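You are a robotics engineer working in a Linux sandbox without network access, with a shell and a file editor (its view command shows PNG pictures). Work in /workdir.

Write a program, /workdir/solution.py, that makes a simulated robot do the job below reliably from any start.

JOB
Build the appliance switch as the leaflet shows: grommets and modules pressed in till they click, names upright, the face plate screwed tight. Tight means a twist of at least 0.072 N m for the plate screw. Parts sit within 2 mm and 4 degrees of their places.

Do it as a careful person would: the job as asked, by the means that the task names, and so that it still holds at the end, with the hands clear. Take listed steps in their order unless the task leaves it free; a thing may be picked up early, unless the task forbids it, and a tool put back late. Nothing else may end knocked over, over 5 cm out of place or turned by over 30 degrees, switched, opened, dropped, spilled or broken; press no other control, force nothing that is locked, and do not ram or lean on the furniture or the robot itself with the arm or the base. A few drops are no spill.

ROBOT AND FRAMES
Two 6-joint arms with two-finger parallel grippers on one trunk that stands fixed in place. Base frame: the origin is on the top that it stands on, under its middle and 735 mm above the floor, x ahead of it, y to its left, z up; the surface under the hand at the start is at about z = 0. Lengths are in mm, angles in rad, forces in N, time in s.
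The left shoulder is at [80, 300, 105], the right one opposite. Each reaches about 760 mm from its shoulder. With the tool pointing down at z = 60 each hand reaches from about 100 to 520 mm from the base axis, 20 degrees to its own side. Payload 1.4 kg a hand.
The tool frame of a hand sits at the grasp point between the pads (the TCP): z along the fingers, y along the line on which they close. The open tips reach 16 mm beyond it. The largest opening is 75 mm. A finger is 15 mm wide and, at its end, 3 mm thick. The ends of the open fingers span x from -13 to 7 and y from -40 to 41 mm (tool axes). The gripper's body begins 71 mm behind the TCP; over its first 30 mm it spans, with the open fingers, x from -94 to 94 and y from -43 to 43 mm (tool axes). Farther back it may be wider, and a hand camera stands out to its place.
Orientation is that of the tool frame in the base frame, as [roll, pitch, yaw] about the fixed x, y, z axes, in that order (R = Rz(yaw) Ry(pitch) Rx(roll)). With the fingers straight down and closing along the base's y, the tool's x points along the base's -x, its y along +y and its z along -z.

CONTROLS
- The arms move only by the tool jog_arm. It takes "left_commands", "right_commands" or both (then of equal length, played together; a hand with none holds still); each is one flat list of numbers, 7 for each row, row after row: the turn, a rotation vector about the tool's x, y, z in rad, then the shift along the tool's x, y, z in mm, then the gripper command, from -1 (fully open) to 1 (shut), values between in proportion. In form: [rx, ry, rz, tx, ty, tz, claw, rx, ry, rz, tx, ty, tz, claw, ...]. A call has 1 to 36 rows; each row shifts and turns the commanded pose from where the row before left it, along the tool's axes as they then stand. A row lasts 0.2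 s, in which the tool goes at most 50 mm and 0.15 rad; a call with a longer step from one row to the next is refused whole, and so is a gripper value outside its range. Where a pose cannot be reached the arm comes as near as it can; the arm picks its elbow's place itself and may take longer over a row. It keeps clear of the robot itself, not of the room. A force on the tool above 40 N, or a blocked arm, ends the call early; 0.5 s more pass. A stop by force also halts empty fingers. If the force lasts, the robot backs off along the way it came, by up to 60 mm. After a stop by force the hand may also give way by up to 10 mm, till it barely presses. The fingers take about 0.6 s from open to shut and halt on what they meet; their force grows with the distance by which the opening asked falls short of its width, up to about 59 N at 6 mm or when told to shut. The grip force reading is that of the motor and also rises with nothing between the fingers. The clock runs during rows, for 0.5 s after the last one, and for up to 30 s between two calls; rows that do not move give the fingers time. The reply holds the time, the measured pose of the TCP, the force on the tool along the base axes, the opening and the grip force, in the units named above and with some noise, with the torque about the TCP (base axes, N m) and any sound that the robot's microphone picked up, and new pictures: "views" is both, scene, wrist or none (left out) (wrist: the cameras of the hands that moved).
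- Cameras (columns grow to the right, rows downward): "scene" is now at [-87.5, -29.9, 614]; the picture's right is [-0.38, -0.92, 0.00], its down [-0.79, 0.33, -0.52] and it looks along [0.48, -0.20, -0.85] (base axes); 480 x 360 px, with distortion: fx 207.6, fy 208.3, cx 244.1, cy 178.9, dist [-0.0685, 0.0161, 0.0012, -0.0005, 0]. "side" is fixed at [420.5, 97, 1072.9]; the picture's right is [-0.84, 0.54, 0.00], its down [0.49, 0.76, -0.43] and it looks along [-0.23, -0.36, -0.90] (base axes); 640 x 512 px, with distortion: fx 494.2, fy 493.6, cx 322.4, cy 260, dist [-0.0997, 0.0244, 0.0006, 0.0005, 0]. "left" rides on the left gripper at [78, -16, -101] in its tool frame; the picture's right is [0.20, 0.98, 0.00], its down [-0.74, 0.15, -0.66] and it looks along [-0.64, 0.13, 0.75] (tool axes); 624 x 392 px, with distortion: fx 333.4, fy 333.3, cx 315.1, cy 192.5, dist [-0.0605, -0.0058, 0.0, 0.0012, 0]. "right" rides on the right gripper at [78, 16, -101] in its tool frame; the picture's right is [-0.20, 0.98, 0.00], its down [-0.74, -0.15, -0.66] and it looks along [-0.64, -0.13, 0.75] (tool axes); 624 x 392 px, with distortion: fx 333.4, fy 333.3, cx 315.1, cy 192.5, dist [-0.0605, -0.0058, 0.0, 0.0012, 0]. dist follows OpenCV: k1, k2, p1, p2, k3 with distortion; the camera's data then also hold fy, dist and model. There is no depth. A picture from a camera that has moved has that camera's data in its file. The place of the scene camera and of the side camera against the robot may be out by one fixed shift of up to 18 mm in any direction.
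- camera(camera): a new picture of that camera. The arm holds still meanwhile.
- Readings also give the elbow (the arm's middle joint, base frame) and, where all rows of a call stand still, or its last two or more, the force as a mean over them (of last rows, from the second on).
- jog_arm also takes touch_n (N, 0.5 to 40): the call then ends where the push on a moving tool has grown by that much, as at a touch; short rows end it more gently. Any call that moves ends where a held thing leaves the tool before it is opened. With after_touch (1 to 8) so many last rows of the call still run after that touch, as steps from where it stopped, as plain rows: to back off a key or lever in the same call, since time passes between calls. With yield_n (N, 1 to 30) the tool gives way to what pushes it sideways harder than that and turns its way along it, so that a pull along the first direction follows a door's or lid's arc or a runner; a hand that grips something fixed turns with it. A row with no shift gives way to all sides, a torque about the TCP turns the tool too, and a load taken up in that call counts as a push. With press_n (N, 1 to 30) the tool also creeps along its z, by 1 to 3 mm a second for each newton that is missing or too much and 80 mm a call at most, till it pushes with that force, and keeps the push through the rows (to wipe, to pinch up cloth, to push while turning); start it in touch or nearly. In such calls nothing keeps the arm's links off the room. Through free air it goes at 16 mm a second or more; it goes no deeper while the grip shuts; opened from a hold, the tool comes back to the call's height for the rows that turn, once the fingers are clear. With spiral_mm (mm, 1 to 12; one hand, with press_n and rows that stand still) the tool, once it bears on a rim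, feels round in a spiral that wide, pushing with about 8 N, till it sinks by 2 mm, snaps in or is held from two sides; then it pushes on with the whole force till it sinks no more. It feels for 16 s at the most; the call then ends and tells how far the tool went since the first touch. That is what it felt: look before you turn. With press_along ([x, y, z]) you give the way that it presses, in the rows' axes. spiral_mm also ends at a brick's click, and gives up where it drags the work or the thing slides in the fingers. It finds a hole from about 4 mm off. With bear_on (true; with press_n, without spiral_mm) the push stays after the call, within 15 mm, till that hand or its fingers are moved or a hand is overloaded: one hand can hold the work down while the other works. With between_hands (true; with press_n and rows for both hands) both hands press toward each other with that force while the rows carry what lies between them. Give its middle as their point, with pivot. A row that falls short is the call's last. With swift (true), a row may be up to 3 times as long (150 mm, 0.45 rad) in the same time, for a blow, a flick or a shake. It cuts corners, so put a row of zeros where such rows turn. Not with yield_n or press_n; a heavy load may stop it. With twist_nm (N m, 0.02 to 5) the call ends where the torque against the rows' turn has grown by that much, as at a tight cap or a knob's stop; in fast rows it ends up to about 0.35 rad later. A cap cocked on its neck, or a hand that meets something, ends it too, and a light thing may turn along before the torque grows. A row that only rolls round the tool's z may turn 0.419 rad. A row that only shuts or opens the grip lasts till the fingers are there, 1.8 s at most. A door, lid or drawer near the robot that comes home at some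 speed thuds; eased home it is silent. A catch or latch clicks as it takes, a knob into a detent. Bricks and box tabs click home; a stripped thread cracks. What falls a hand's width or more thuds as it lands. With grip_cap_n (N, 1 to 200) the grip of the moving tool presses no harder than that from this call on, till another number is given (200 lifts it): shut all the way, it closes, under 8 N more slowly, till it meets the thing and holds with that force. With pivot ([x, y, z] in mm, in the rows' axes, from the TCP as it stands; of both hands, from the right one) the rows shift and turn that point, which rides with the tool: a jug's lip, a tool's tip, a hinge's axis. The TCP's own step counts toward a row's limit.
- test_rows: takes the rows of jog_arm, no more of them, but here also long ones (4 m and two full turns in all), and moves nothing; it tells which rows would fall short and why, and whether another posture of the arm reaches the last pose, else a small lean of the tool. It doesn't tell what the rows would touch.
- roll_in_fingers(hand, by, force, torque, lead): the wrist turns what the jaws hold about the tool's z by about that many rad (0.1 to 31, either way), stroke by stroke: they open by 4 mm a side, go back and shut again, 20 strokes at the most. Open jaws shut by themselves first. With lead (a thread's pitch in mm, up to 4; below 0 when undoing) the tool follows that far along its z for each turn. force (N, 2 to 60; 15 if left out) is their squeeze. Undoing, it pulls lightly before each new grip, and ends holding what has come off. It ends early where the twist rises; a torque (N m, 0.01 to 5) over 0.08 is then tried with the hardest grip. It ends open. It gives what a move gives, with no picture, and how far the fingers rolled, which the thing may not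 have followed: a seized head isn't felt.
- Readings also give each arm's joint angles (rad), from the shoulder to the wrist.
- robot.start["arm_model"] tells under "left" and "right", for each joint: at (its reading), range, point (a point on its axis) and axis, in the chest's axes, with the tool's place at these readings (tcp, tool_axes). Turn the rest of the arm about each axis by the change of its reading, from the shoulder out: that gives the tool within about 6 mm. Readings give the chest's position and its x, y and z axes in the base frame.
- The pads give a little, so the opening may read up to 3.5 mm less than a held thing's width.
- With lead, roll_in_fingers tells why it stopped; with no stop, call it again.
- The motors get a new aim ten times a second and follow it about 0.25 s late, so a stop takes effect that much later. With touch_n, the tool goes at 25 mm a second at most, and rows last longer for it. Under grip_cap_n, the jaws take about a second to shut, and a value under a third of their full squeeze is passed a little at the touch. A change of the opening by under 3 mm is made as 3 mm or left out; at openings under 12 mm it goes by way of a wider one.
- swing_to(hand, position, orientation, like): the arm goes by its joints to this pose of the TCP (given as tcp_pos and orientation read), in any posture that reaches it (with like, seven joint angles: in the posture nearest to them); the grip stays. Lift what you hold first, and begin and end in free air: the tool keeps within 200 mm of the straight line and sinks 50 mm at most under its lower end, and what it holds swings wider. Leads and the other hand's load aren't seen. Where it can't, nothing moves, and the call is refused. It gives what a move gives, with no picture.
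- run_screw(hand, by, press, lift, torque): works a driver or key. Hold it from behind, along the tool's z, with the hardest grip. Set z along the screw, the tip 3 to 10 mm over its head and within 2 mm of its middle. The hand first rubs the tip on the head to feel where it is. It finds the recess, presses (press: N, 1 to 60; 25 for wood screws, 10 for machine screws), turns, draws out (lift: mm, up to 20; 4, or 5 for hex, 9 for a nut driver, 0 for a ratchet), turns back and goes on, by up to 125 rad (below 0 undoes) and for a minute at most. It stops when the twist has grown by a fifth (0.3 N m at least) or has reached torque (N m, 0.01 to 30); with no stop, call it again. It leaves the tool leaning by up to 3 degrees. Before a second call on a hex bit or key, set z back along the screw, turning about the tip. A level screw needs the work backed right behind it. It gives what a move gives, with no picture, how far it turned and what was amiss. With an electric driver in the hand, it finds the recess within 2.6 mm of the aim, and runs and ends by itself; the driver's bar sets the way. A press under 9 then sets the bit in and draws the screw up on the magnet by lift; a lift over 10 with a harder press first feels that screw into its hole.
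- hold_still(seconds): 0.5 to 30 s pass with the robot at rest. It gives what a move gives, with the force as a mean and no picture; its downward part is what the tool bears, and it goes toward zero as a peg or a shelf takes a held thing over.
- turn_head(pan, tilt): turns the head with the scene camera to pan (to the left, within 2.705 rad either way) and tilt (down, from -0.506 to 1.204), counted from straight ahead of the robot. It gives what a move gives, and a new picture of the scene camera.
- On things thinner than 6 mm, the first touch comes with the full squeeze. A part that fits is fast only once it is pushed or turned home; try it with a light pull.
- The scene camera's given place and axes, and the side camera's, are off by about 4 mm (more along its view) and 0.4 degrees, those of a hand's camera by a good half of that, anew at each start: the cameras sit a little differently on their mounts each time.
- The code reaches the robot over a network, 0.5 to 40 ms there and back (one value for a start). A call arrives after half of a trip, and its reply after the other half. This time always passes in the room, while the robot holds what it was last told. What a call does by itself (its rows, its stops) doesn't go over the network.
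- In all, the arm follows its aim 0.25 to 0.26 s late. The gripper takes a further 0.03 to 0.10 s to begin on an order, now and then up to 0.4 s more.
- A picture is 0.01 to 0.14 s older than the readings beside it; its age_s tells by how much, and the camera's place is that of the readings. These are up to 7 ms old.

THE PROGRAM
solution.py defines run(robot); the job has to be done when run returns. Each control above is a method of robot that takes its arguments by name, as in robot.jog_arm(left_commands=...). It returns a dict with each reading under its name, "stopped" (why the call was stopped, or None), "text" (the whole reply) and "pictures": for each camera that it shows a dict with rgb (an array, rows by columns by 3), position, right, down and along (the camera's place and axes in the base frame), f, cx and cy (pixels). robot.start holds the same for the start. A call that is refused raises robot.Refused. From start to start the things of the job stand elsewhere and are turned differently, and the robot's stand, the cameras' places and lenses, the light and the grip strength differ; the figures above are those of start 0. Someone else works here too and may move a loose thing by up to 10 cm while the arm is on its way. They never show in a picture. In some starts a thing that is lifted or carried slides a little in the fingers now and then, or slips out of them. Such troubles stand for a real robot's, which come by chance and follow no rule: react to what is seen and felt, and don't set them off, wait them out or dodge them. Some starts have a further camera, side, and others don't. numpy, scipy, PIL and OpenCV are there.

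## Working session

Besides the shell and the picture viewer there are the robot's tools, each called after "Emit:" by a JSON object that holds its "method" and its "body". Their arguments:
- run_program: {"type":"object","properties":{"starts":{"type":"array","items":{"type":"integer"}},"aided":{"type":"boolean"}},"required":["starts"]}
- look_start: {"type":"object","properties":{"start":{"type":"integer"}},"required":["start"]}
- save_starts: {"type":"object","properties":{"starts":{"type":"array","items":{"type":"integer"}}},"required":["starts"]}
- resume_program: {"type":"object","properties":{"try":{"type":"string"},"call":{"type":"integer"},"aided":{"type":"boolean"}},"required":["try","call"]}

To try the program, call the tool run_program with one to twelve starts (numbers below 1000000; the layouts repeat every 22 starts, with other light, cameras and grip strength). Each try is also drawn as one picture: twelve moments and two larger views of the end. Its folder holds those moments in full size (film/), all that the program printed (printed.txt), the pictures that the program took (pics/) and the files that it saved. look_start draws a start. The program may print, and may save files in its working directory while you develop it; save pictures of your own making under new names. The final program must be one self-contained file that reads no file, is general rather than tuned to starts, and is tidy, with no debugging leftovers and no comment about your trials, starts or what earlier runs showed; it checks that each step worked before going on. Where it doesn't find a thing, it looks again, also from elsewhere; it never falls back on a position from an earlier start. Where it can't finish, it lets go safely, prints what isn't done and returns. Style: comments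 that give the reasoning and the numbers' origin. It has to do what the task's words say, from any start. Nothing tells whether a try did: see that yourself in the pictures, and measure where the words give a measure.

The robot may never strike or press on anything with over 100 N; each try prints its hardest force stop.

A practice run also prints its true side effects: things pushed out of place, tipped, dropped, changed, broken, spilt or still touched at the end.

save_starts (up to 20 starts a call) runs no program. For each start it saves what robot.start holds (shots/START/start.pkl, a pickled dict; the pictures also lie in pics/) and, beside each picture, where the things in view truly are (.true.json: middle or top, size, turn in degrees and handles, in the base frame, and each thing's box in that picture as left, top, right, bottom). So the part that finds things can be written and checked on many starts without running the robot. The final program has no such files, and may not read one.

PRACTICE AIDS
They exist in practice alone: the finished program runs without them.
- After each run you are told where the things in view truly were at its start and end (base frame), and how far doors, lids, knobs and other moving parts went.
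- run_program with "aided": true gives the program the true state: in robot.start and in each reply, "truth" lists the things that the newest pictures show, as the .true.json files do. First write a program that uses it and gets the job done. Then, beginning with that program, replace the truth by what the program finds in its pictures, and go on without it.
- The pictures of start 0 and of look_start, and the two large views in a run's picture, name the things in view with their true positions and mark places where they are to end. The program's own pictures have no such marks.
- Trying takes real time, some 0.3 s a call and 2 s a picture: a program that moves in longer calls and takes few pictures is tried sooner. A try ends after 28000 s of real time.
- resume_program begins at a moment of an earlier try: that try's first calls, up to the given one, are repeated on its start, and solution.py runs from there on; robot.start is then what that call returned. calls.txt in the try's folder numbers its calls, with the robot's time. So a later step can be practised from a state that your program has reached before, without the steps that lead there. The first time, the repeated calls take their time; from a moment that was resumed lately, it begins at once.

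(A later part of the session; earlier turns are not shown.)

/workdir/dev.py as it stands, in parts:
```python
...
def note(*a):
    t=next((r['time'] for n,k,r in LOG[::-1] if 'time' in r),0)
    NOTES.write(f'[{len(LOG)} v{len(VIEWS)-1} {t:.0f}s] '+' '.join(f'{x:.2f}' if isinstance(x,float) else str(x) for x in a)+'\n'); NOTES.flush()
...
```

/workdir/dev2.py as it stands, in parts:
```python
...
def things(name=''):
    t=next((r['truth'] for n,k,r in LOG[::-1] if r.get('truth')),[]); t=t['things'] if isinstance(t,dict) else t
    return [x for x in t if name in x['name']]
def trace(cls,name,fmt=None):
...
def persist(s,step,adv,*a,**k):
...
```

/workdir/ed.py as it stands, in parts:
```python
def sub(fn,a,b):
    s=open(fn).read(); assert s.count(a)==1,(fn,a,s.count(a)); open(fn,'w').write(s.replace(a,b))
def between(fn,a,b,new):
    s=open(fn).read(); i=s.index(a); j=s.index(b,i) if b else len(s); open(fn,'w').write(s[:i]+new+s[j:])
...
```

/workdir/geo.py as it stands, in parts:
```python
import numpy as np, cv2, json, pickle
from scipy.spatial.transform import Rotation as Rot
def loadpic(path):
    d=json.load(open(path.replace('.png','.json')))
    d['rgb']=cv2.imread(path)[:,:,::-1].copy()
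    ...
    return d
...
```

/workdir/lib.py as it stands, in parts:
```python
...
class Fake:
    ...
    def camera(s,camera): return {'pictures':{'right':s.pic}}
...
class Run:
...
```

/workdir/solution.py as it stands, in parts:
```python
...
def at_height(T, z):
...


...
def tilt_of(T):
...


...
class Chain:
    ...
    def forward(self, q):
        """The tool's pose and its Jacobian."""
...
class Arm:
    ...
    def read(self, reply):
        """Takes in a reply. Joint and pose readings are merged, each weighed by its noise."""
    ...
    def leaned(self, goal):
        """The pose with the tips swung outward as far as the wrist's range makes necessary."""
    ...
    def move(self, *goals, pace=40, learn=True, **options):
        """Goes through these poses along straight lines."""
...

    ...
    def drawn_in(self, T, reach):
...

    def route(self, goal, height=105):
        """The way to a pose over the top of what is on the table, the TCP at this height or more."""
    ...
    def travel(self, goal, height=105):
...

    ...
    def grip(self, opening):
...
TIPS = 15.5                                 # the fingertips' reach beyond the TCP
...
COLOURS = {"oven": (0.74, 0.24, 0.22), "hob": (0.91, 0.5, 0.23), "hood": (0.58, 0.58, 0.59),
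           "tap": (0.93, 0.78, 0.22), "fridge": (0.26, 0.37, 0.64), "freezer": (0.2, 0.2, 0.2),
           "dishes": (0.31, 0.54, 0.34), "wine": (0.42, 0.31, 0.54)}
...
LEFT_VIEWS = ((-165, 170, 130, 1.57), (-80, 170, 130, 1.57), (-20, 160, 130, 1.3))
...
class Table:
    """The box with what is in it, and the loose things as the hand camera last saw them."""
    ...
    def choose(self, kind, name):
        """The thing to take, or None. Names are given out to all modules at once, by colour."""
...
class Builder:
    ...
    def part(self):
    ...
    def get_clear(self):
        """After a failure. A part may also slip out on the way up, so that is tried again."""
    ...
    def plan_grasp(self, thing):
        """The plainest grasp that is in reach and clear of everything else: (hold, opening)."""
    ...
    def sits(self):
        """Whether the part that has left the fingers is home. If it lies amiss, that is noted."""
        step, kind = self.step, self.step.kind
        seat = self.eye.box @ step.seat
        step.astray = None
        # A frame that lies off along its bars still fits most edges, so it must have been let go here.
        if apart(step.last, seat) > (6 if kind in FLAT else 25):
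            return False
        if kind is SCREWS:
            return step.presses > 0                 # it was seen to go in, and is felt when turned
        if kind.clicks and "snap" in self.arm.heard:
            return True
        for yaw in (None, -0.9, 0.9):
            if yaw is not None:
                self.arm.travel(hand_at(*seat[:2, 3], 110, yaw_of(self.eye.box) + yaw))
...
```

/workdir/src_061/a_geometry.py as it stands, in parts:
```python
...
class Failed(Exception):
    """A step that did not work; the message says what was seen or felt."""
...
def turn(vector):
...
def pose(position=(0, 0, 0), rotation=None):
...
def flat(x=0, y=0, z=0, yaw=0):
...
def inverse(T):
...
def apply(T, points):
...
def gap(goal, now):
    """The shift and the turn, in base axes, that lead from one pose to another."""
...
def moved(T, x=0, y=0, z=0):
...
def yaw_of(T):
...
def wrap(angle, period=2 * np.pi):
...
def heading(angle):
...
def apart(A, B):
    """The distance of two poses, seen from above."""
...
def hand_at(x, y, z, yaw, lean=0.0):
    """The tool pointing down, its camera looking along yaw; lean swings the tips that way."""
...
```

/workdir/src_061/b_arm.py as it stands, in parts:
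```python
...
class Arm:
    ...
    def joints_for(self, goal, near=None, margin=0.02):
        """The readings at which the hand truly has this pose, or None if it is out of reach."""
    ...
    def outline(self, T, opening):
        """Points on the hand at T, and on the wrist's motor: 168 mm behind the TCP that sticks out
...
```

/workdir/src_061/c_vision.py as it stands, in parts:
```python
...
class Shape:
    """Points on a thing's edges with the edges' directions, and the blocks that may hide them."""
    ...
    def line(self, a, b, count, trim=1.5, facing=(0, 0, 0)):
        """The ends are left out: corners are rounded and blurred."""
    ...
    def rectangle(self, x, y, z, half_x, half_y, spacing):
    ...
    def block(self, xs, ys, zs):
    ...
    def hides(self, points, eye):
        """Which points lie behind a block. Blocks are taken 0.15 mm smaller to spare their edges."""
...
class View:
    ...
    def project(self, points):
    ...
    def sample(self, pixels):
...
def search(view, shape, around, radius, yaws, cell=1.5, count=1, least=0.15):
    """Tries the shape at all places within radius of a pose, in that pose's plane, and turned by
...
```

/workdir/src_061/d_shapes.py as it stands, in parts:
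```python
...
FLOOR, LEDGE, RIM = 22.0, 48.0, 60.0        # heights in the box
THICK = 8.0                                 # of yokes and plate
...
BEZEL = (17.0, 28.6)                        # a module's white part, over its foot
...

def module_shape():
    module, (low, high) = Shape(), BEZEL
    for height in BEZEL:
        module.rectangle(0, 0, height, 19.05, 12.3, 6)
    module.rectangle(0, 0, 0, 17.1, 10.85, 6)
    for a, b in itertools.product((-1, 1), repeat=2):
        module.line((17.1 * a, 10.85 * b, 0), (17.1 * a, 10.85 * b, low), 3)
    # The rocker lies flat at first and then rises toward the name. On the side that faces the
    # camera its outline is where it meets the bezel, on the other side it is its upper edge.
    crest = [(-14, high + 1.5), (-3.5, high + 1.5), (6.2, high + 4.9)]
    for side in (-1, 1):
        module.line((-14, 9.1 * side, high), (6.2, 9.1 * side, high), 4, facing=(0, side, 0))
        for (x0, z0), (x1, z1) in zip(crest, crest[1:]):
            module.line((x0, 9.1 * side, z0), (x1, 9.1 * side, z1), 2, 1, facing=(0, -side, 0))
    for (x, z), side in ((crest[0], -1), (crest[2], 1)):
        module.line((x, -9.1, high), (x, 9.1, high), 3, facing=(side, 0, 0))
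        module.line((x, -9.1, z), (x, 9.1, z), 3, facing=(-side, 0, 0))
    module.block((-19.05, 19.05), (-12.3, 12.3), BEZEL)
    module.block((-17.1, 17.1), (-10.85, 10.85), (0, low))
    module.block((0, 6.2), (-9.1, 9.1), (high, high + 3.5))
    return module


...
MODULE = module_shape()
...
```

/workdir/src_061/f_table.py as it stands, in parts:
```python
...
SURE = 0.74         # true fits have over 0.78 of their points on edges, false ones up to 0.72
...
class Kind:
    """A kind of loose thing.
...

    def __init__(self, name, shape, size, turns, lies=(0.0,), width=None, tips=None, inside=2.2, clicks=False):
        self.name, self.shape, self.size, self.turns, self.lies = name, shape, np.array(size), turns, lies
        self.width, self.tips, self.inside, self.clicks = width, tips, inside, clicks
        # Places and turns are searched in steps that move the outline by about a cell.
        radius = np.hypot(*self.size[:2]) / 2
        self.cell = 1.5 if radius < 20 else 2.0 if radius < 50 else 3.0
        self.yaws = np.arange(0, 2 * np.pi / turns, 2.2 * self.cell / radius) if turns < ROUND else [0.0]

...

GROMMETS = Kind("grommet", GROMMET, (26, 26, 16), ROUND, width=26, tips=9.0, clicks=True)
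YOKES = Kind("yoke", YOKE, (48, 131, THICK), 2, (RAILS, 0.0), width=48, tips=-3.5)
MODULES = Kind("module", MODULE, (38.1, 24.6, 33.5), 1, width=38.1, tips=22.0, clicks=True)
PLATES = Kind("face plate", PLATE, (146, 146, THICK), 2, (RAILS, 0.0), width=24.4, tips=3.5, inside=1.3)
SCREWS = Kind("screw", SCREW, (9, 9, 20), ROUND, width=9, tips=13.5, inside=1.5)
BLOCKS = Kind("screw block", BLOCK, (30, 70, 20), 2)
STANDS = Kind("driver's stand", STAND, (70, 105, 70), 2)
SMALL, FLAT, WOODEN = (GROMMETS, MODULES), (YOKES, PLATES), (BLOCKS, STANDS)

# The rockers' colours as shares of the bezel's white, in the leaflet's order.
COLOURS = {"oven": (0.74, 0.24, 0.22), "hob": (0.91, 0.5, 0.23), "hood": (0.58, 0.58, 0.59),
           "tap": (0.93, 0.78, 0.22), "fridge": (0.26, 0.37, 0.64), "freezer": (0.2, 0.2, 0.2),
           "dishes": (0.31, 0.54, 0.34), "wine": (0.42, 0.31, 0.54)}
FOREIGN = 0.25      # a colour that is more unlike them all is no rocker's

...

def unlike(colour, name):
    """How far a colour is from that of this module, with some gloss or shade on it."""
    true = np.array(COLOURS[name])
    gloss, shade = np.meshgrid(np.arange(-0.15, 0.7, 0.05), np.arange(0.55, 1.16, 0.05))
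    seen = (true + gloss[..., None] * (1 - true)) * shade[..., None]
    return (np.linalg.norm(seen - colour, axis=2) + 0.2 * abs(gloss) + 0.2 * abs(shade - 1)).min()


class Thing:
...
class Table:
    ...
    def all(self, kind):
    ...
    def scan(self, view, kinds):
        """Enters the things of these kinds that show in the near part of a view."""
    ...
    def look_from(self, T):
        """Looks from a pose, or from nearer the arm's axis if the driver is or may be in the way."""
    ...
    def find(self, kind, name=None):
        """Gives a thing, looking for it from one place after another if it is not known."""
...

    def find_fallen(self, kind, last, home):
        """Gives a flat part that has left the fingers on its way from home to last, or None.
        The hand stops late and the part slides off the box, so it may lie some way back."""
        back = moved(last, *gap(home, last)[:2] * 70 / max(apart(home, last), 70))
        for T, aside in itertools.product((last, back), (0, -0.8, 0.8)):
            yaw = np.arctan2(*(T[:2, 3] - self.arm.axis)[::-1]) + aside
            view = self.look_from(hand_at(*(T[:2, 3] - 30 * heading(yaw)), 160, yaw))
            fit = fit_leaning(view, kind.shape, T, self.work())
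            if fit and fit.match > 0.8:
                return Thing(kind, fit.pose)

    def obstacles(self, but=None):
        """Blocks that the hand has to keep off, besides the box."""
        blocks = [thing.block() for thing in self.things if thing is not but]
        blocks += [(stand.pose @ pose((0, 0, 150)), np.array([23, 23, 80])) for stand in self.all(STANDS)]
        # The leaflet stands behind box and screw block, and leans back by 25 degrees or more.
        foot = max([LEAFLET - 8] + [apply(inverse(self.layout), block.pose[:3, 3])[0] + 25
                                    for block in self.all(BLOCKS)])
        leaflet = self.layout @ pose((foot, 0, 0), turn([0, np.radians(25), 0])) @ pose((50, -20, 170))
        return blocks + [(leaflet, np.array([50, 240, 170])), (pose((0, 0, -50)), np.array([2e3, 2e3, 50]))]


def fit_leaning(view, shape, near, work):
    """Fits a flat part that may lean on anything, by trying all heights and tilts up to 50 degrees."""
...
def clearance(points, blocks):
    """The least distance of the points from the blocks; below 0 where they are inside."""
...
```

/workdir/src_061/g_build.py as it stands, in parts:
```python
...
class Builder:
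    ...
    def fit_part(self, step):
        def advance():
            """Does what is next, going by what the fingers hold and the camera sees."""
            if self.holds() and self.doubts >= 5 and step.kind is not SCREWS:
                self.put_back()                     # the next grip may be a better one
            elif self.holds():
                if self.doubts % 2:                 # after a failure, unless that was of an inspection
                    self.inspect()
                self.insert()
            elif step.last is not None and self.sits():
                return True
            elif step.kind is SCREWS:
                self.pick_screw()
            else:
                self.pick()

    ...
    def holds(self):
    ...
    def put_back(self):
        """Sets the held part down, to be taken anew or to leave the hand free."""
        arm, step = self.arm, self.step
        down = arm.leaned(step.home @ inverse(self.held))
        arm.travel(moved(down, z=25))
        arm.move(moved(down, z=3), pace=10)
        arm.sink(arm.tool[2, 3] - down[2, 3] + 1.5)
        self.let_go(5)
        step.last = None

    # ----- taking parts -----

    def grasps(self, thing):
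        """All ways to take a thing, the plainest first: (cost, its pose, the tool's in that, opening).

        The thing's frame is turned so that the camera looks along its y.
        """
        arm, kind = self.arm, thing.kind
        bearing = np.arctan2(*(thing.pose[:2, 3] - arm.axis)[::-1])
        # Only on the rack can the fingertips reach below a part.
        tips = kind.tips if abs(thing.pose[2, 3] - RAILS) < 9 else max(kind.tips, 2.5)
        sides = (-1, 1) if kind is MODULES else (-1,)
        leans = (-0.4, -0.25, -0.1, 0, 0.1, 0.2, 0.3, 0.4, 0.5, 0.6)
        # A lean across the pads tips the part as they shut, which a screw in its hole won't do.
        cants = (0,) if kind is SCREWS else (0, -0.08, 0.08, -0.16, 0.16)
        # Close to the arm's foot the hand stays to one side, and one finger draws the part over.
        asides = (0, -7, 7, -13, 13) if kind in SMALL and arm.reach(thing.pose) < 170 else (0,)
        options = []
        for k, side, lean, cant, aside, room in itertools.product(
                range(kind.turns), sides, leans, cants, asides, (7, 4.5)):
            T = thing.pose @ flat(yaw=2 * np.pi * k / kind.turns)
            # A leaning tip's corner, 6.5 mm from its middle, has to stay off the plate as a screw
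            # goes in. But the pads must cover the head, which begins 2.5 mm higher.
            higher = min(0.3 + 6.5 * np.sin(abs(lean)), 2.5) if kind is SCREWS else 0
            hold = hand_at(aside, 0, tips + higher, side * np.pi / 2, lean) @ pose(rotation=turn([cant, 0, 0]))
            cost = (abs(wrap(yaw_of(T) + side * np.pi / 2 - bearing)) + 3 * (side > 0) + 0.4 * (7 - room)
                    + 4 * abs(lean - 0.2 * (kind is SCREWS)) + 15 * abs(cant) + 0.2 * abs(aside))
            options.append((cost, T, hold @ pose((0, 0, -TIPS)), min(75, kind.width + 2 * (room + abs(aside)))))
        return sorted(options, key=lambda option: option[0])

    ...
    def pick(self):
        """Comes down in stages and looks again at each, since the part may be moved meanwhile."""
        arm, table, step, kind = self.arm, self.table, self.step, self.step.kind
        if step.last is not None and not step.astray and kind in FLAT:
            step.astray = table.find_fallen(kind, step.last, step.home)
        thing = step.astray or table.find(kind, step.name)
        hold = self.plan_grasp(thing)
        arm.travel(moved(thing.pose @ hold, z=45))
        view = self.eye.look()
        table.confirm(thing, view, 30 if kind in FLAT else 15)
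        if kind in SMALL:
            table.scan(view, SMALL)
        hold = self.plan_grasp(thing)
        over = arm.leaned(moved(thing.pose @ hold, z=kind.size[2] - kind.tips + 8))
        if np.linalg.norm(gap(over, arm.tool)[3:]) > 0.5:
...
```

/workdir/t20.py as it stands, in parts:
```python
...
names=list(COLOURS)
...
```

View /workdir/v/a.png

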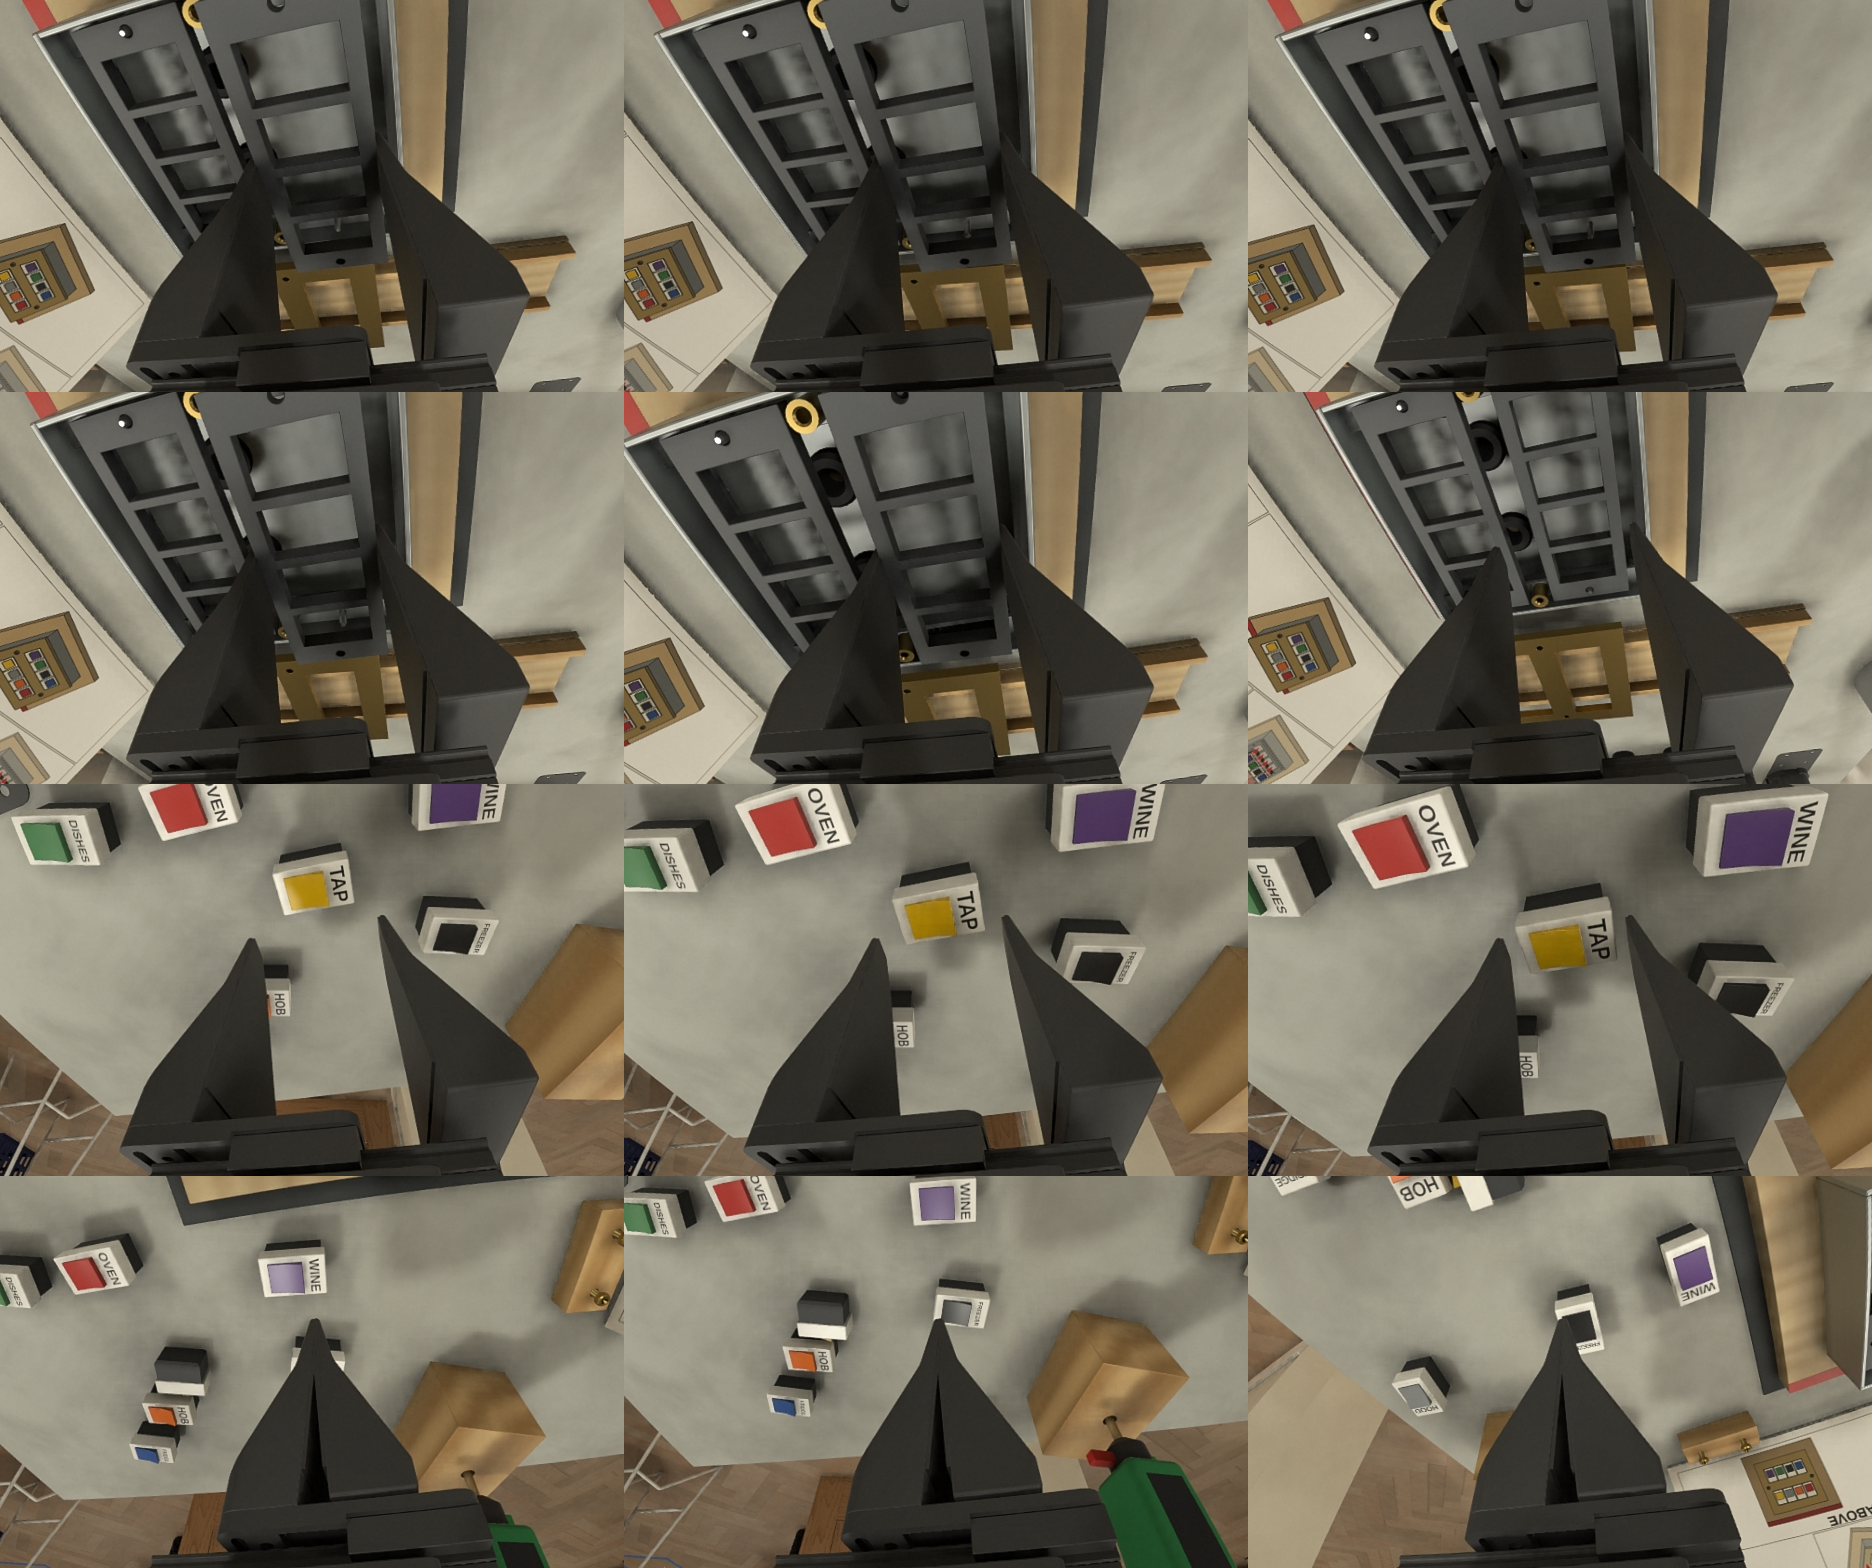

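```bash
cd /workdir && cat ed.py && python3 - <<'E'
from ed import *
sub(D,'''def module_shape():
    module, (low, high) = Shape(), BEZEL
    for height in BEZEL:
        module.rectangle(0, 0, height, 19.05, 12.3, 6)
    module.rectangle(0, 0, 0, 17.1, 10.85, 6)
    for a, b in itertools.product((-1, 1), repeat=2):
        module.line((17.1 * a, 10.85 * b, 0), (17.1 * a, 10.85 * b, low), 3)
''','''def case_shape():
    """A module without its rocker: the white bezel on the black body."""
    case = Shape()
    for height in BEZEL:
        case.rectangle(0, 0, height, 19.05, 12.3, 6)
    case.rectangle(0, 0, 0, 17.1, 10.85, 6)
    for a, b in itertools.product((-1, 1), repeat=2):
        case.line((17.1 * a, 10.85 * b, 0), (17.1 * a, 10.85 * b, BEZEL[0]), 3)
    case.block((-19.05, 19.05), (-12.3, 12.3), BEZEL)
    case.block((-17.1, 17.1), (-10.85, 10.85), (0, BEZEL[0]))
    return case


def module_shape():
    module, high = case_shape(), BEZEL[1]
''')
sub(D,'''    module.block((-19.05, 19.05), (-12.3, 12.3), BEZEL)
    module.block((-17.1, 17.1), (-10.85, 10.85), (0, low))
''','')
sub(F,'''SMALL, FLAT, WOODEN = (GROMMETS, MODULES), (YOKES, PLATES), (BLOCKS, STANDS)
''','''SMALL, FLAT, WOODEN = (GROMMETS, MODULES), (YOKES, PLATES), (BLOCKS, STANDS)
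# On its side, on its end and on its face. It lies askew, as the body is slimmer than the bezel and
# the rocker slopes.
TIPPED = (Tipped((0, 22.8, 10.8), (1.49, 0, 0), (38.1, 46, 25), 38.1, 6),
          Tipped((0, 22.8, 17.0), (1.46, 0, np.pi / 2), (24.6, 46, 39), 24.6, 14),
          Tipped((2.8, 0, 32.0), (np.pi, -0.17, 0), (40, 24.6, 35), 34.2, 19))
''')
sub(F,'''GROMMETS = Kind("grommet"''','''class Tipped(Kind):
    """A module that has fallen over; a quarter turn back about x brings it nearer to standing.
    foot and angles (about x, y and z, one on top of the other) give the module's own frame."""

    def __init__(self, foot, angles, size, width, tips):
        self.module = pose(foot, Rotation.from_euler("XYZ", angles).as_matrix())
        super().__init__("fallen module", Shape((case_shape(), self.module)), size, 1, width=width, tips=tips)


GROMMETS = Kind("grommet"''')
sub(F,'''def unlike(colour, name):''','''def white_on_black(view, T):
    """How much lighter a module at T has its bezel's sides than its body's (-1 to 1)."""
    eye, shades = apply(inverse(T), view.camera[:3, 3]), []
    for half_x, half_y, heights in ((19.2, 12.4, (20, 25)), (17.2, 11, (4, 11))):
        points = np.array([point for side, share, z in itertools.product((-1, 1), (-0.6, 0, 0.6), heights)
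                           for point in ((side * half_x, share * half_y, z), (share * half_x, side * half_y, z))])
        shades.append(view.sample(view.project(apply(T, points))).min(1)[~MODULE.hides(points, eye)])
    if min(map(len, shades)) < 3:
        return 0.0
    white, black = np.percentile(shades[0], 30), np.percentile(shades[1], 70)
    return (white - black) / max(white, black, 0.05)


def unlike(colour, name):''')
between(F,'    def find_fallen(self','    def obstacles(','''    def views_along(self, last, home):
        """Looks where a part has left the fingers on its way from home, from three sides. The hand
        stops late and a part slides off the box, so it then does the same some way back."""
        back = moved(last, *gap(home, last)[:2] * 70 / max(apart(home, last), 70))
        for T, aside in itertools.product((last, back), (0, -0.8, 0.8)):
            yaw = np.arctan2(*(T[:2, 3] - self.arm.axis)[::-1]) + aside
            yield self.look_from(hand_at(*(T[:2, 3] - 30 * heading(yaw)), 160, yaw)), T

    def find_fallen(self, kind, last, home):
        """Gives a flat part that has left the fingers, or None."""
        for view, T in self.views_along(last, home):
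            fit = fit_leaning(view, kind.shape, T, self.work())
            if fit and fit.match > 0.8:
                return Thing(kind, fit.pose)

    def find_tipped(self, last, home):
        """Gives a module that has left the fingers, unless it stands on the table like the others."""
        work = self.work()
        for view, T in self.views_along(last, home):
            self.scan(view, [MODULES])
            if len(self.all(MODULES)) >= len(self.names):
                return None
            taken, found = work.blocks + self.obstacles(), []
            for kind, height in itertools.product((MODULES, *TIPPED), (0, FLOOR - 1, LEDGE + THICK)):
                for _, guess in search(view, kind.shape, flat(*T[:2, 3], height), 110, kind.yaws, kind.cell, 6):
                    fit = kind.fit(view, guess, 2, work)
                    if (fit.match > SURE and fit.shown > 0.6 and white_on_black(view, fit.pose @ kind.module) > 0.4
                            and clearance(apply(fit.pose, [(0, 0, kind.size[2] / 2)]), taken) > 7):
                        found.append((fit.match, Thing(kind, fit.pose)))
            if found:
                return max(found, key=lambda pair: pair[0])[1]

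''')
sub(F,'''    """

    def __init__(self, name, shape, size, turns''','''    """

    module = np.eye(4)

    def __init__(self, name, shape, size, turns''')
sub(G,'''            if self.holds() and self.doubts >= 5''','''            if self.holds() and step.kind in TIPPED:
                self.turn_over()
            elif self.holds() and self.doubts >= 5''')
sub(G,'''    # ----- taking parts -----
''','''    def turn_over(self):
        """Sets a fallen module down on a free spot, turned so far that it drops onto its next side,
        which takes 1 rad. If this grip does not allow that, the spot has room for one that does."""
        arm, step, options = self.arm, self.step, []
        *things, top = self.table.work().blocks + self.table.obstacles()
        for bearing, reach, yaw, angle in itertools.product(
                np.arange(-1.35, -0.4, 0.15), (180, 220, 260), (0, np.pi), (1.35, 1.15, 0)):
            T = flat(*(arm.axis + reach * heading(bearing)), 0, bearing + yaw) @ pose(rotation=turn([-angle, 0, 0]))
            points = apply(T, step.kind.shape.points)
            T = moved(T, z=-points[:, 2].min())
            tool = T @ inverse(self.held)
            if arm.joints_for(tool, margin=0.035) is not None:
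                room = clearance(apply(T, step.kind.shape.points), things)
                least = min(clearance(arm.outline(tool, 48), things + [top]), room - 10, 7)
                options.append((least + 2 * angle + 0.01 * room, T))
        if not options:
            raise Failed("there is no spot to set the module down on")
        spot = step.home = max(options, key=lambda option: option[0])[1]
        self.put_back()
        step.last = step.home = flat(*spot[:2, 3], 0, yaw_of(spot))

    # ----- taking parts -----
''')
sub(G,'''        sides = (-1, 1) if kind is MODULES else (-1,)
        leans = (-0.4, -0.25, -0.1, 0, 0.1, 0.2, 0.3, 0.4, 0.5, 0.6)
''','''        sides = (-1, 1) if kind in (MODULES, *TIPPED) else (-1,)
        leans = (-0.6, -0.5) * (kind in TIPPED) + (-0.4, -0.25, -0.1, 0, 0.1, 0.2, 0.3, 0.4, 0.5, 0.6)
''')
sub(G,'''            cost = (abs(wrap(yaw_of(T) + side * np.pi / 2 - bearing)) + 3 * (side > 0) + 0.4 * (7 - room)
                    + 4 * abs(lean - 0.2 * (kind is SCREWS)) + 15 * abs(cant) + 0.2 * abs(aside))
''','''            # What is to be turned over is best taken leaning the other way.
            cost = 4 * (0.6 - side * lean) if kind in TIPPED else 4 * abs(lean - 0.2 * (kind is SCREWS)) + 3 * (side > 0)
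            cost += (abs(wrap(yaw_of(T) + side * np.pi / 2 - bearing)) + 0.4 * (7 - room)
                     + 15 * abs(cant) + 0.2 * abs(aside))
''')
sub(G,'''        arm, table, step, kind = self.arm, self.table, self.step, self.step.kind
        if step.last is not None and not step.astray and kind in FLAT:
            step.astray = table.find_fallen(kind, step.last, step.home)
        thing = step.astray or table.find(kind, step.name)
''','''        arm, table, step = self.arm, self.table, self.step
        if step.last is not None and not step.astray:
            if step.kind in FLAT:
                step.astray = table.find_fallen(step.kind, step.last, step.home)
            elif step.name:
                step.astray = table.find_tipped(step.last, step.home)
        thing = step.astray or table.find(MODULES if step.name else step.kind, step.name)
        kind = step.kind = thing.kind
''')
E
python3 - <<'E'
from lib import *
for k in TIPPED:
    P=apply(k.module,MODULE.points); Q=apply(k.module,list(itertools.product((-17.1,17.1),(-10.85,10.85),(0,)))+list(itertools.product((-19.05,19.05),(-12.3,12.3),BEZEL))+[(-14,0,30.1),(6.2,0,33.5)]); print(P.min(0),P.max(0),Q[:,2].round(1), apply(k.module,(0,0,22.8)),apply(k.module,(0,0,8)))
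E
```

```text
def sub(fn,a,b):
    s=open(fn).read(); assert s.count(a)==1,(fn,a,s.count(a)); open(fn,'w').write(s.replace(a,b))
def between(fn,a,b,new):
    s=open(fn).read(); i=s.index(a); j=s.index(b,i) if b else len(s); open(fn,'w').write(s[:i]+new+s[j:])
A,B,C,D,E,F,G=('/workdir/src/'+n+'.py' for n in('a_geometry','b_arm','c_vision','d_shapes','e_eye','f_table','g_build'))
[-19.05 -11.    -0.09] [19.05 23.68 25.37] [-0.  21.6 -0.  21.6 -0.1  0.8 24.4 25.4 -0.1  0.8 24.4 25.4 13.2 13.5] [ 0.    0.07 12.64] [ 0.   14.83 11.45]
[-12.3   -9.81  -0.05] [12.3  24.69 39.1 ] [ 0.   0.  34.  34.  -0.1  1.2 -0.1  1.2 37.8 39.1 37.8 39.1  6.4 26.9] [ 0.    0.14 19.52] [ 0.   14.85 17.88]
[-20.81 -12.3   -2.07] [19.65 12.3  34.89] [34.9 34.9 29.1 29.1 18.5  7.  18.5  7.  12.   0.6 12.   0.6  4.7 -2.1] [-1.06 -0.    9.53] [ 1.45 -0.   24.12]
```

```bash
cd /workdir && python3 - <<'E'
from ed import *
sub(F,"Tipped((2.8, 0, 32.0), (np.pi, -0.17, 0)","Tipped((-1.4, 0, 32.0), (np.pi, 0.17, 0)")
sub(F,"size, 1, width=width, tips=tips)","size, 1, (), width, tips)")
sub(G,"        if apart(step.last, seat) > (6 if kind in FLAT else 25):","        if kind in TIPPED or apart(step.last, seat) > (6 if kind in FLAT else 25):")
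E
python3 - <<'E'
from lib import *
for k in TIPPED[2:]:
    P=apply(k.module,MODULE.points); Q=apply(k.module,list(itertools.product((-17.1,17.1),(-10.85,10.85),(0,)))+list(itertools.product((-19.05,19.05),(-12.3,12.3),BEZEL))+[(-14,0,30.1),(6.2,0,33.5)]); print(P.min(0),P.max(0),Q[:,2].round(1), apply(k.module,(0,0,22.8)),apply(k.module,(0,0,8)))
E
cat > dev10.py <<'E'

# ---- test drops of modules, in motion and leaning
def mods(name): return [(x['centre'],x['yaw'],x['tilt'],x['foot_top_z']) for x in things({'dishes':'dishw'}.get(name,name)) if 'module' in x['name']]
CUR=[None]
def fmt_tipped(s,r,l,h):
    VIEWS[-1].update(tipped=CUR[0])
    return ('last',l[:3,3].round(),'->',None if r is None else ((MODULES,*TIPPED).index(r.kind),r.pose[:3,3].round(1),round(np.degrees(yaw_of(r.pose))),round(np.degrees(tilt_of(r.pose)))),len(s.all(MODULES)),len(s.names),mods(CUR[0]))
trace(Table,'find_tipped',fmt_tipped)
_pb=Builder.put_back
def put_back(s):
    T=s.step.home@inverse(s.held); note('  down at',s.step.home[:3,3].round(),'tilt %.2f'%tilt_of(s.step.home),'tool z',T[:3,2],'room %.1f'%clearance(s.arm.outline(T,48),s.table.obstacles())); _pb(s)
Builder.put_back=put_back
RNG=[]
class Next(Exception): pass
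_co=Builder.carry_over
def carry_over(s,T):
    if not RNG: RNG.append(np.random.default_rng(int(abs(s.arm.offsets[1])*1e6)))
    st,arm=s.step,s.arm; st.drops=getattr(st,'drops',0)
    if REAL[0] or not st.name: return _co(s,T)
    if st.drops<1:
        st.drops+=1
        over = at_height(s.eye.box @ T, st.entry + 14) @ inverse(s.held)
        path=arm.route(over, 85 + max(st.kind.tips, 8) + TIPS)
        P=np.array([arm.chain.forward(q)[0][:2,3] for q in path]); d=np.r_[0,np.cumsum(np.linalg.norm(np.diff(P,axis=0),axis=1))]
        f=RNG[0].uniform(*SHARE); k=int(np.searchsorted(d,f*d[-1]))
        here=arm.chain.forward(path[k]+arm.offsets)[0]; lean=RNG[0].choice([-1,1])*RNG[0].uniform(.35,.75); cant=RNG[0].choice([0,0,.6,-.6])
        z=120 if apart(here,s.eye.box)<230 else RNG[0].uniform(85,120)
        arm.travel(at_height(arm.drawn_in(here,270),z)@pose(rotation=turn([cant,lean*(1-abs(cant)),0])),120)
        arm.grip(60); arm.opening=0
        note('  DROP',round(f,2),s.part()[:3,3].round(),lean,cant)
        st.last,s.held=s.part(),None
        arm.move(arm.leaned(at_height(arm.drawn_in(here,270),125)))
        raise Failed('test drop')
    note('RECOVERED')
    if not QUICK: return _co(s,T)
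    s.put_back(); s.table.things.append(Thing(MODULES,st.home,True)); s.table.things[-1].colours=[np.array(COLOURS[st.name])]; s.table.things[-1].match=.9; raise Next
Builder.carry_over=carry_over
QUICK=1; SHARE=(0.0,0.55); REAL=[0]
_ls=leaflet_steps
def leaflet_steps(): return _ls()[:5] if REAL[0] else [s for s in _ls() if s.name in('tap','hob','freezer','wine') or (not QUICK and s.kind is YOKES)]
def persist2(s,step,adv,*a):
    CUR[0]=step.name
    try: persist(s,step,adv,5)
    except Next: s.table.names.append(step.name); step.seat=moved(step.seat,z=-5000)
    except Failed as e: note('GIVEN UP',str(e)); print('given up',step.title); s.get_clear(); raise KeyboardInterrupt
Builder.persist=persist2
_find=Table.find
def find(s,kind,name=None):
    if name and len(s.all(kind))<len(s.names) and not s.choose(kind,name): raise Failed('not known')
    return _find(s,kind,name)
Table.find=find
Builder.screw_tight=lambda s:None
_fp=Builder.fit_part
def fit_part(s,step):
    b=s.table.built; _fp(s,step)
    if step.seat[2,3]<-100: s.table.built=b
Builder.fit_part=fit_part
_run2=run
def run(robot):
    global LEFT_VIEWS
    t=robot.start['truth']; t=t['things'] if isinstance(t,dict) else t
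    REAL[0]=any('tap' in x['name'] and x['centre'][:2]==[233,-470] for x in t)
    if QUICK and not REAL[0]: LEFT_VIEWS=()
    try: _run2(robot)
    except KeyboardInterrupt: print('quick end')
E
rm -f resume.txt; cat src/*.py dev.py dev2.py dev10.py > solution.py; python3 -c "exec(open('/workdir/solution.py').read())"; cat > t117.py <<'E'
from lib import *
r=Run('059_start147')
class R: start=r.start; Refused=Failed
b=Builder(R); b.eye.box=b.table.layout=flat(355,-295)
for x,y,a in [(187,-419,0),(182,-543,-12),(302,-652,-14),(143,-593,-17),(308,-516,-14),(117,-418,-15),(305,-440,-4)]: b.table.things.append(Thing(MODULES,flat(x,y,0,np.radians(a))))
b.arm.keeps_off_itself=lambda g:True
def pb():
    T=b.step.home@inverse(b.held); print('   down',b.step.home[:3,3],tilt_of(b.step.home),T[:3,2],clearance(b.arm.outline(T,48),b.table.obstacles())); 
    print('   ',len(b.arm.route(moved(T,z=25))))
b.put_back=pb
for k in TIPPED:
  for yaw in (-13,50,100,167):
    t0=time.time(); th=Thing(k,flat(201,-516,0,np.radians(yaw))@pose((0,-5,0))); b.step=b.steps[4]; b.step.kind=k
    hold=b.plan_grasp(th); T=th.pose@hold; print(yaw,'hold z',hold[:3,2],'room',clearance(b.arm.outline(T,37.5*(1-b.arm.claw)),b.table.obstacles()),time.time()-t0)
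    b.held=inverse(hold); b.turn_over(); print(time.time()-t0)
E
python3 t117.py
```

```text
[-18.25 -12.3   -0.03] [22.21 12.3  34.89] [29.1 29.1 34.9 34.9 12.   0.6 12.   0.6 18.5  7.  18.5  7.  -0.   0. ] [ 2.46 -0.    9.53] [-0.05 -0.   24.12]
-13 hold z [ 0.   -0.48 -0.88] room 2.979619106793521 0.7939534187316895
   down [ 108.28 -514.66    0.09] 0.0 [ 0.47  0.1  -0.88] 3.067449833192569
    18
1.292252779006958
50 hold z [-0.08  0.48 -0.87] room -9.291121467945846 1.4349522590637207
   down [ 108.28 -514.66   20.02] 1.15 [ 0.61  0.05 -0.79] 16.944593179958858
    20
1.7862634658813477
100 hold z [-0.    0.39 -0.92] room 2.93545463210371 0.07482147216796875
   down [ 108.28 -514.66    0.09] 0.0 [ 0.38  0.09 -0.92] 3.3619023302385003
    46
0.36519598960876465
167 hold z [ 0.    0.39 -0.92] room 3.546664443455498 0.03775382041931152
   down [ 108.28 -514.66   20.02] 1.15 [ 0.67  0.15 -0.73] 17.697141751260432
    46
0.584514856338501
-13 hold z [ 0.   -0.48 -0.88] room 4.421992591184118 0.7202057838439941
   down [ 108.28 -514.66    0.05] 0.0 [ 0.47  0.1  -0.88] 11.033125172844166
    18
1.2421207427978516
50 hold z [-0.    0.48 -0.88] room -5.631263585871228 1.289637804031372
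   down [ 108.28 -514.66    0.05] 0.0 [ 0.47  0.1  -0.88] 10.697527295821232
    46
1.6221504211425781
100 hold z [-0.    0.48 -0.88] room 0.6608288782889069 0.4095184803009033
   down [ 108.28 -514.66    0.05] 0.0 [ 0.47  0.1  -0.88] 10.697527295821232
    46
0.753716230392456
167 hold z [ 0.    0.56 -0.83] room 10.442752417611274 0.021067380905151367
   down [ 108.28 -514.66   20.4 ] 1.35 [ 0.67  0.15 -0.73] 18.695210121321054
    46
0.5793497562408447
-13 hold z [ 0.   -0.39 -0.92] room 3.7130691429732385 0.610022783279419
   down [ 108.28 -514.66   -0.59] 0.0 [ 0.38  0.09 -0.92] 15.95731252679522
    16
1.0638647079467773
50 hold z [-0.    0.48 -0.88] room -9.00981357256818 1.410961627960205
   down [ 108.28 -514.66   -0.59] 0.0 [ 0.47  0.1  -0.88] 15.054669313110296
    45
1.7881770133972168
100 hold z [-0.    0.48 -0.88] room 2.458940526685307 0.10562920570373535
   down [ 108.28 -514.66   -0.59] 0.0 [ 0.47  0.1  -0.88] 15.054669313110296
    45
0.4806981086730957
167 hold z [ 0.    0.56 -0.83] room 15.442752417611274 0.022234201431274414
   down [ 108.28 -514.66   11.71] 1.35 [ 0.67  0.15 -0.73] 11.098025633979418
    47
0.6051559448242188
```

```bash
cd /workdir && cat > t118.py <<'E'
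exec(open('t117.py').read().split('for k in TIPPED')[0])
k=TIPPED[1]; th=Thing(k,flat(201,-516,0,np.radians(100))@pose((0,-5,0))); b.step=b.steps[4]; b.step.kind=k
hold=b.plan_grasp(th); held=inverse(hold); arm=b.arm; print(hold)
*things,top=b.table.work().blocks+b.table.obstacles()
for bearing,reach,yaw,angle in itertools.product((-1.35,-1.05),(180,220,260),(0,np.pi),(1.35,1.15,0)):
    T = flat(*(arm.axis + reach * heading(bearing)), 0, bearing + yaw) @ pose(rotation=turn([-angle, 0, 0]))
    T=moved(T,z=-apply(T,k.shape.points)[:,2].min()); tool=T@hold; q=arm.joints_for(tool,margin=-1)
    print(bearing,reach,round(yaw),angle,q,round(clearance(apply(T,k.shape.points),things)),round(clearance(arm.outline(tool,48),things+[top])))
E
python3 t118.py
```

```text
[[-0.    1.   -0.    0.  ]
 [ 0.88  0.    0.48 -7.43]
 [ 0.48  0.   -0.88 27.6 ]
 [ 0.    0.    0.    1.  ]]
-1.35 180 0 1.35 [-0.76  0.08  2.27  1.36  2.24  2.37] 21 2
-1.35 180 0 1.15 [-0.9  -0.1   2.33  1.24  2.15  2.12] 22 8
-1.35 180 0 0 [-1.96  0.06  2.37  1.02  1.17  0.9 ] 27 11
-1.35 180 3 1.35 [-1.94  0.08  2.27  1.36  0.9  -2.37] 39 2
-1.35 180 3 1.15 [-1.8  -0.1   2.33  1.24  1.   -2.12] 38 21
-1.35 180 3 0 [-0.74  0.06  2.37  1.02  1.97 -0.9 ] 34 0
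-1.35 220 0 1.35 [-0.85  0.18  2.14  1.32  2.29  2.27] 21 2
-1.35 220 0 1.15 [-0.97  0.02  2.2   1.19  2.17  2.04] 19 17
-1.35 220 0 0 [-1.87  0.17  2.24  1.    1.14  0.99] 32 11
-1.35 220 3 1.35 [-1.85  0.18  2.14  1.32  0.85 -2.27] 53 2
-1.35 220 3 1.15 [-1.73  0.02  2.2   1.19  0.97 -2.04] 52 21
-1.35 220 3 0 [-0.83  0.17  2.24  1.    2.   -0.99] 47 -4
-1.35 260 0 1.35 [-0.91  0.29  2.    1.31  2.32  2.19] 5 -3
-1.35 260 0 1.15 [-1.02  0.15  2.06  1.17  2.18  1.97] 2 -2
-1.35 260 0 0 [-1.8   0.28  2.09  1.    1.12  1.07] 12 -1
-1.35 260 3 1.35 [-1.79  0.29  2.    1.31  0.82 -2.19] 15 2
-1.35 260 3 1.15 [-1.68  0.15  2.06  1.17  0.96 -1.97] 14 10
-1.35 260 3 0 [-0.9   0.28  2.09  1.    2.02 -1.07] 12 -4
-1.05 180 0 1.35 [-0.46  0.08  2.27  1.36  2.24  2.37] -4 -10
-1.05 180 0 1.15 [-0.6  -0.1   2.33  1.24  2.15  2.12] -4 -3
-1.05 180 0 0 [-1.66  0.06  2.37  1.02  1.17  0.9 ] 4 0
-1.05 180 3 1.35 [-1.64  0.08  2.27  1.36  0.9  -2.37] 15 2
-1.05 180 3 1.15 [-1.5  -0.1   2.33  1.24  1.   -2.12] 15 2
-1.05 180 3 0 [-0.44  0.06  2.37  1.02  1.97 -0.9 ] 15 -6
-1.05 220 0 1.35 [-0.55  0.18  2.14  1.32  2.29  2.27] 30 -8
-1.05 220 0 1.15 [-0.67  0.02  2.2   1.19  2.17  2.04] 28 -3
-1.05 220 0 0 [-1.57  0.17  2.24  1.    1.14  0.99] 22 1
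-1.05 220 3 1.35 [-1.55  0.18  2.14  1.32  0.85 -2.27] 17 1
-1.05 220 3 1.15 [-1.43  0.02  2.2   1.19  0.97 -2.04] 17 2
-1.05 220 3 0 [-0.53  0.17  2.24  1.    2.   -0.99] 19 -2
-1.05 260 0 1.35 [-0.61  0.29  2.    1.31  2.32  2.19] 0 -2
-1.05 260 0 1.15 [-0.72  0.15  2.06  1.17  2.18  1.97] -1 -3
-1.05 260 0 0 [-1.5   0.28  2.09  1.    1.12  1.07] -7 -7
-1.05 260 3 1.35 [-1.49  0.29  2.    1.31  0.82 -2.19] -11 -6
-1.05 260 3 1.15 [-1.38  0.15  2.06  1.17  0.96 -1.97] -11 -6
-1.05 260 3 0 [-0.6   0.28  2.09  1.    2.02 -1.07] -8 -3
```

```bash
cd /workdir && python3 - <<'E'
from ed import *
sub(F,"Tipped((-1.4, 0, 32.0), (np.pi, 0.17, 0), (40, 24.6, 35)","Tipped((-1.4, 0, 32.0), (np.pi, 0.17, 0), (44, 24.6, 35)")
between(G,'        for bearing, reach, yaw, angle in itertools.product(','        if not options:','''        for bearing, reach, yaw, angle in itertools.product(
                np.arange(-1.35, -0.4, 0.15), (180, 220, 260), np.arange(8) * np.pi / 4, (1.35, 1.15, 0)):
            T = flat(*(arm.axis + reach * heading(bearing)), 0, bearing + yaw) @ pose(rotation=turn([-angle, 0, 0]))
            T = moved(T, z=-apply(T @ step.kind.module, MODULE.points)[:, 2].min())
            tool = T @ inverse(self.held)
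            if arm.joints_for(tool, margin=0.06) is not None:
                room = clearance(apply(T, step.kind.shape.points), things)
                least = min(clearance(arm.outline(tool, 48), things + [top]), room - 10, 7)
                # Tips swing farther outward than inward, so the next grip does best with y outward.
                options.append((least + 2 * angle + 0.01 * room - 0.1 * np.sin(yaw), T))
''')
E
python3 t117.py; cat src/*.py dev.py dev2.py dev10.py > solution.py; python3 -c "exec(open('/workdir/solution.py').read())"
```

```text
-13 hold z [ 0.   -0.48 -0.88] room 2.979619106793521 0.8869233131408691
   down [ 108.28 -514.66    0.09] 0.0 [ 0.47  0.1  -0.88] 3.067449833192569
    18
2.8733808994293213
50 hold z [-0.08  0.48 -0.87] room -9.291121467945846 1.4472684860229492
   down [ 108.28 -514.66   20.02] 1.15 [ 0.47 -0.39 -0.79] 16.944593179958872
    21
3.2285451889038086
100 hold z [-0.    0.39 -0.92] room 2.93545463210371 0.07614684104919434
   down [ 108.28 -514.66   20.02] 1.15 [ 0.58 -0.36 -0.73] 14.187630426559181
    22
1.6605339050292969
167 hold z [ 0.    0.39 -0.92] room 3.546664443455498 0.04123640060424805
   down [  99.52 -475.63   20.02] 1.15 [ 0.36  0.58 -0.73] 17.697141751260432
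    37
1.7429451942443848
-13 hold z [ 0.   -0.48 -0.88] room 4.421992591184118 0.7488090991973877
   down [ 108.28 -514.66    0.05] 0.0 [ 0.47  0.1  -0.88] 11.033125172844166
    18
2.5279335975646973
50 hold z [-0.    0.48 -0.88] room -5.631263585871228 1.3770465850830078
   down [ 108.28 -514.66   19.08] 1.15 [ 0.51 -0.32 -0.8 ] 20.98938384233324
    21
3.071820020675659
100 hold z [-0.    0.48 -0.88] room 0.6608288782889069 0.4283268451690674
   down [ 108.28 -514.66   19.08] 1.15 [ 0.51 -0.32 -0.8 ] 20.98938384233324
    21
2.0744781494140625
167 hold z [ 0.    0.56 -0.83] room 10.442752417611274 0.023478269577026367
   down [ 108.28 -514.66   20.4 ] 1.35 [ 0.67  0.15 -0.73] 18.695210121321054
    46
1.836047649383545
-13 hold z [ 0.   -0.39 -0.92] room 3.7130691429732385 0.62605881690979
   down [ 108.28 -514.66    0.03] 0.0 [ 0.38  0.09 -0.92] 16.58131881437123
    16
2.1950769424438477
50 hold z [-0.    0.48 -0.88] room -9.00981357256818 1.4156646728515625
   down [ 108.28 -514.66   10.68] 1.15 [ 0.51 -0.32 -0.8 ] 14.629033902851432
    21
2.956998586654663
100 hold z [-0.    0.48 -0.88] room 2.458940526685307 0.10324740409851074
   down [ 108.28 -514.66   10.68] 1.15 [ 0.51 -0.32 -0.8 ] 14.629033902851432
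    21
1.666886568069458
167 hold z [ 0.    0.56 -0.83] room 15.442752417611274 0.021855592727661133
   down [  99.52 -475.63   11.71] 1.35 [ 0.36  0.58 -0.73] 11.098025633979418
    37
1.8550100326538086
```

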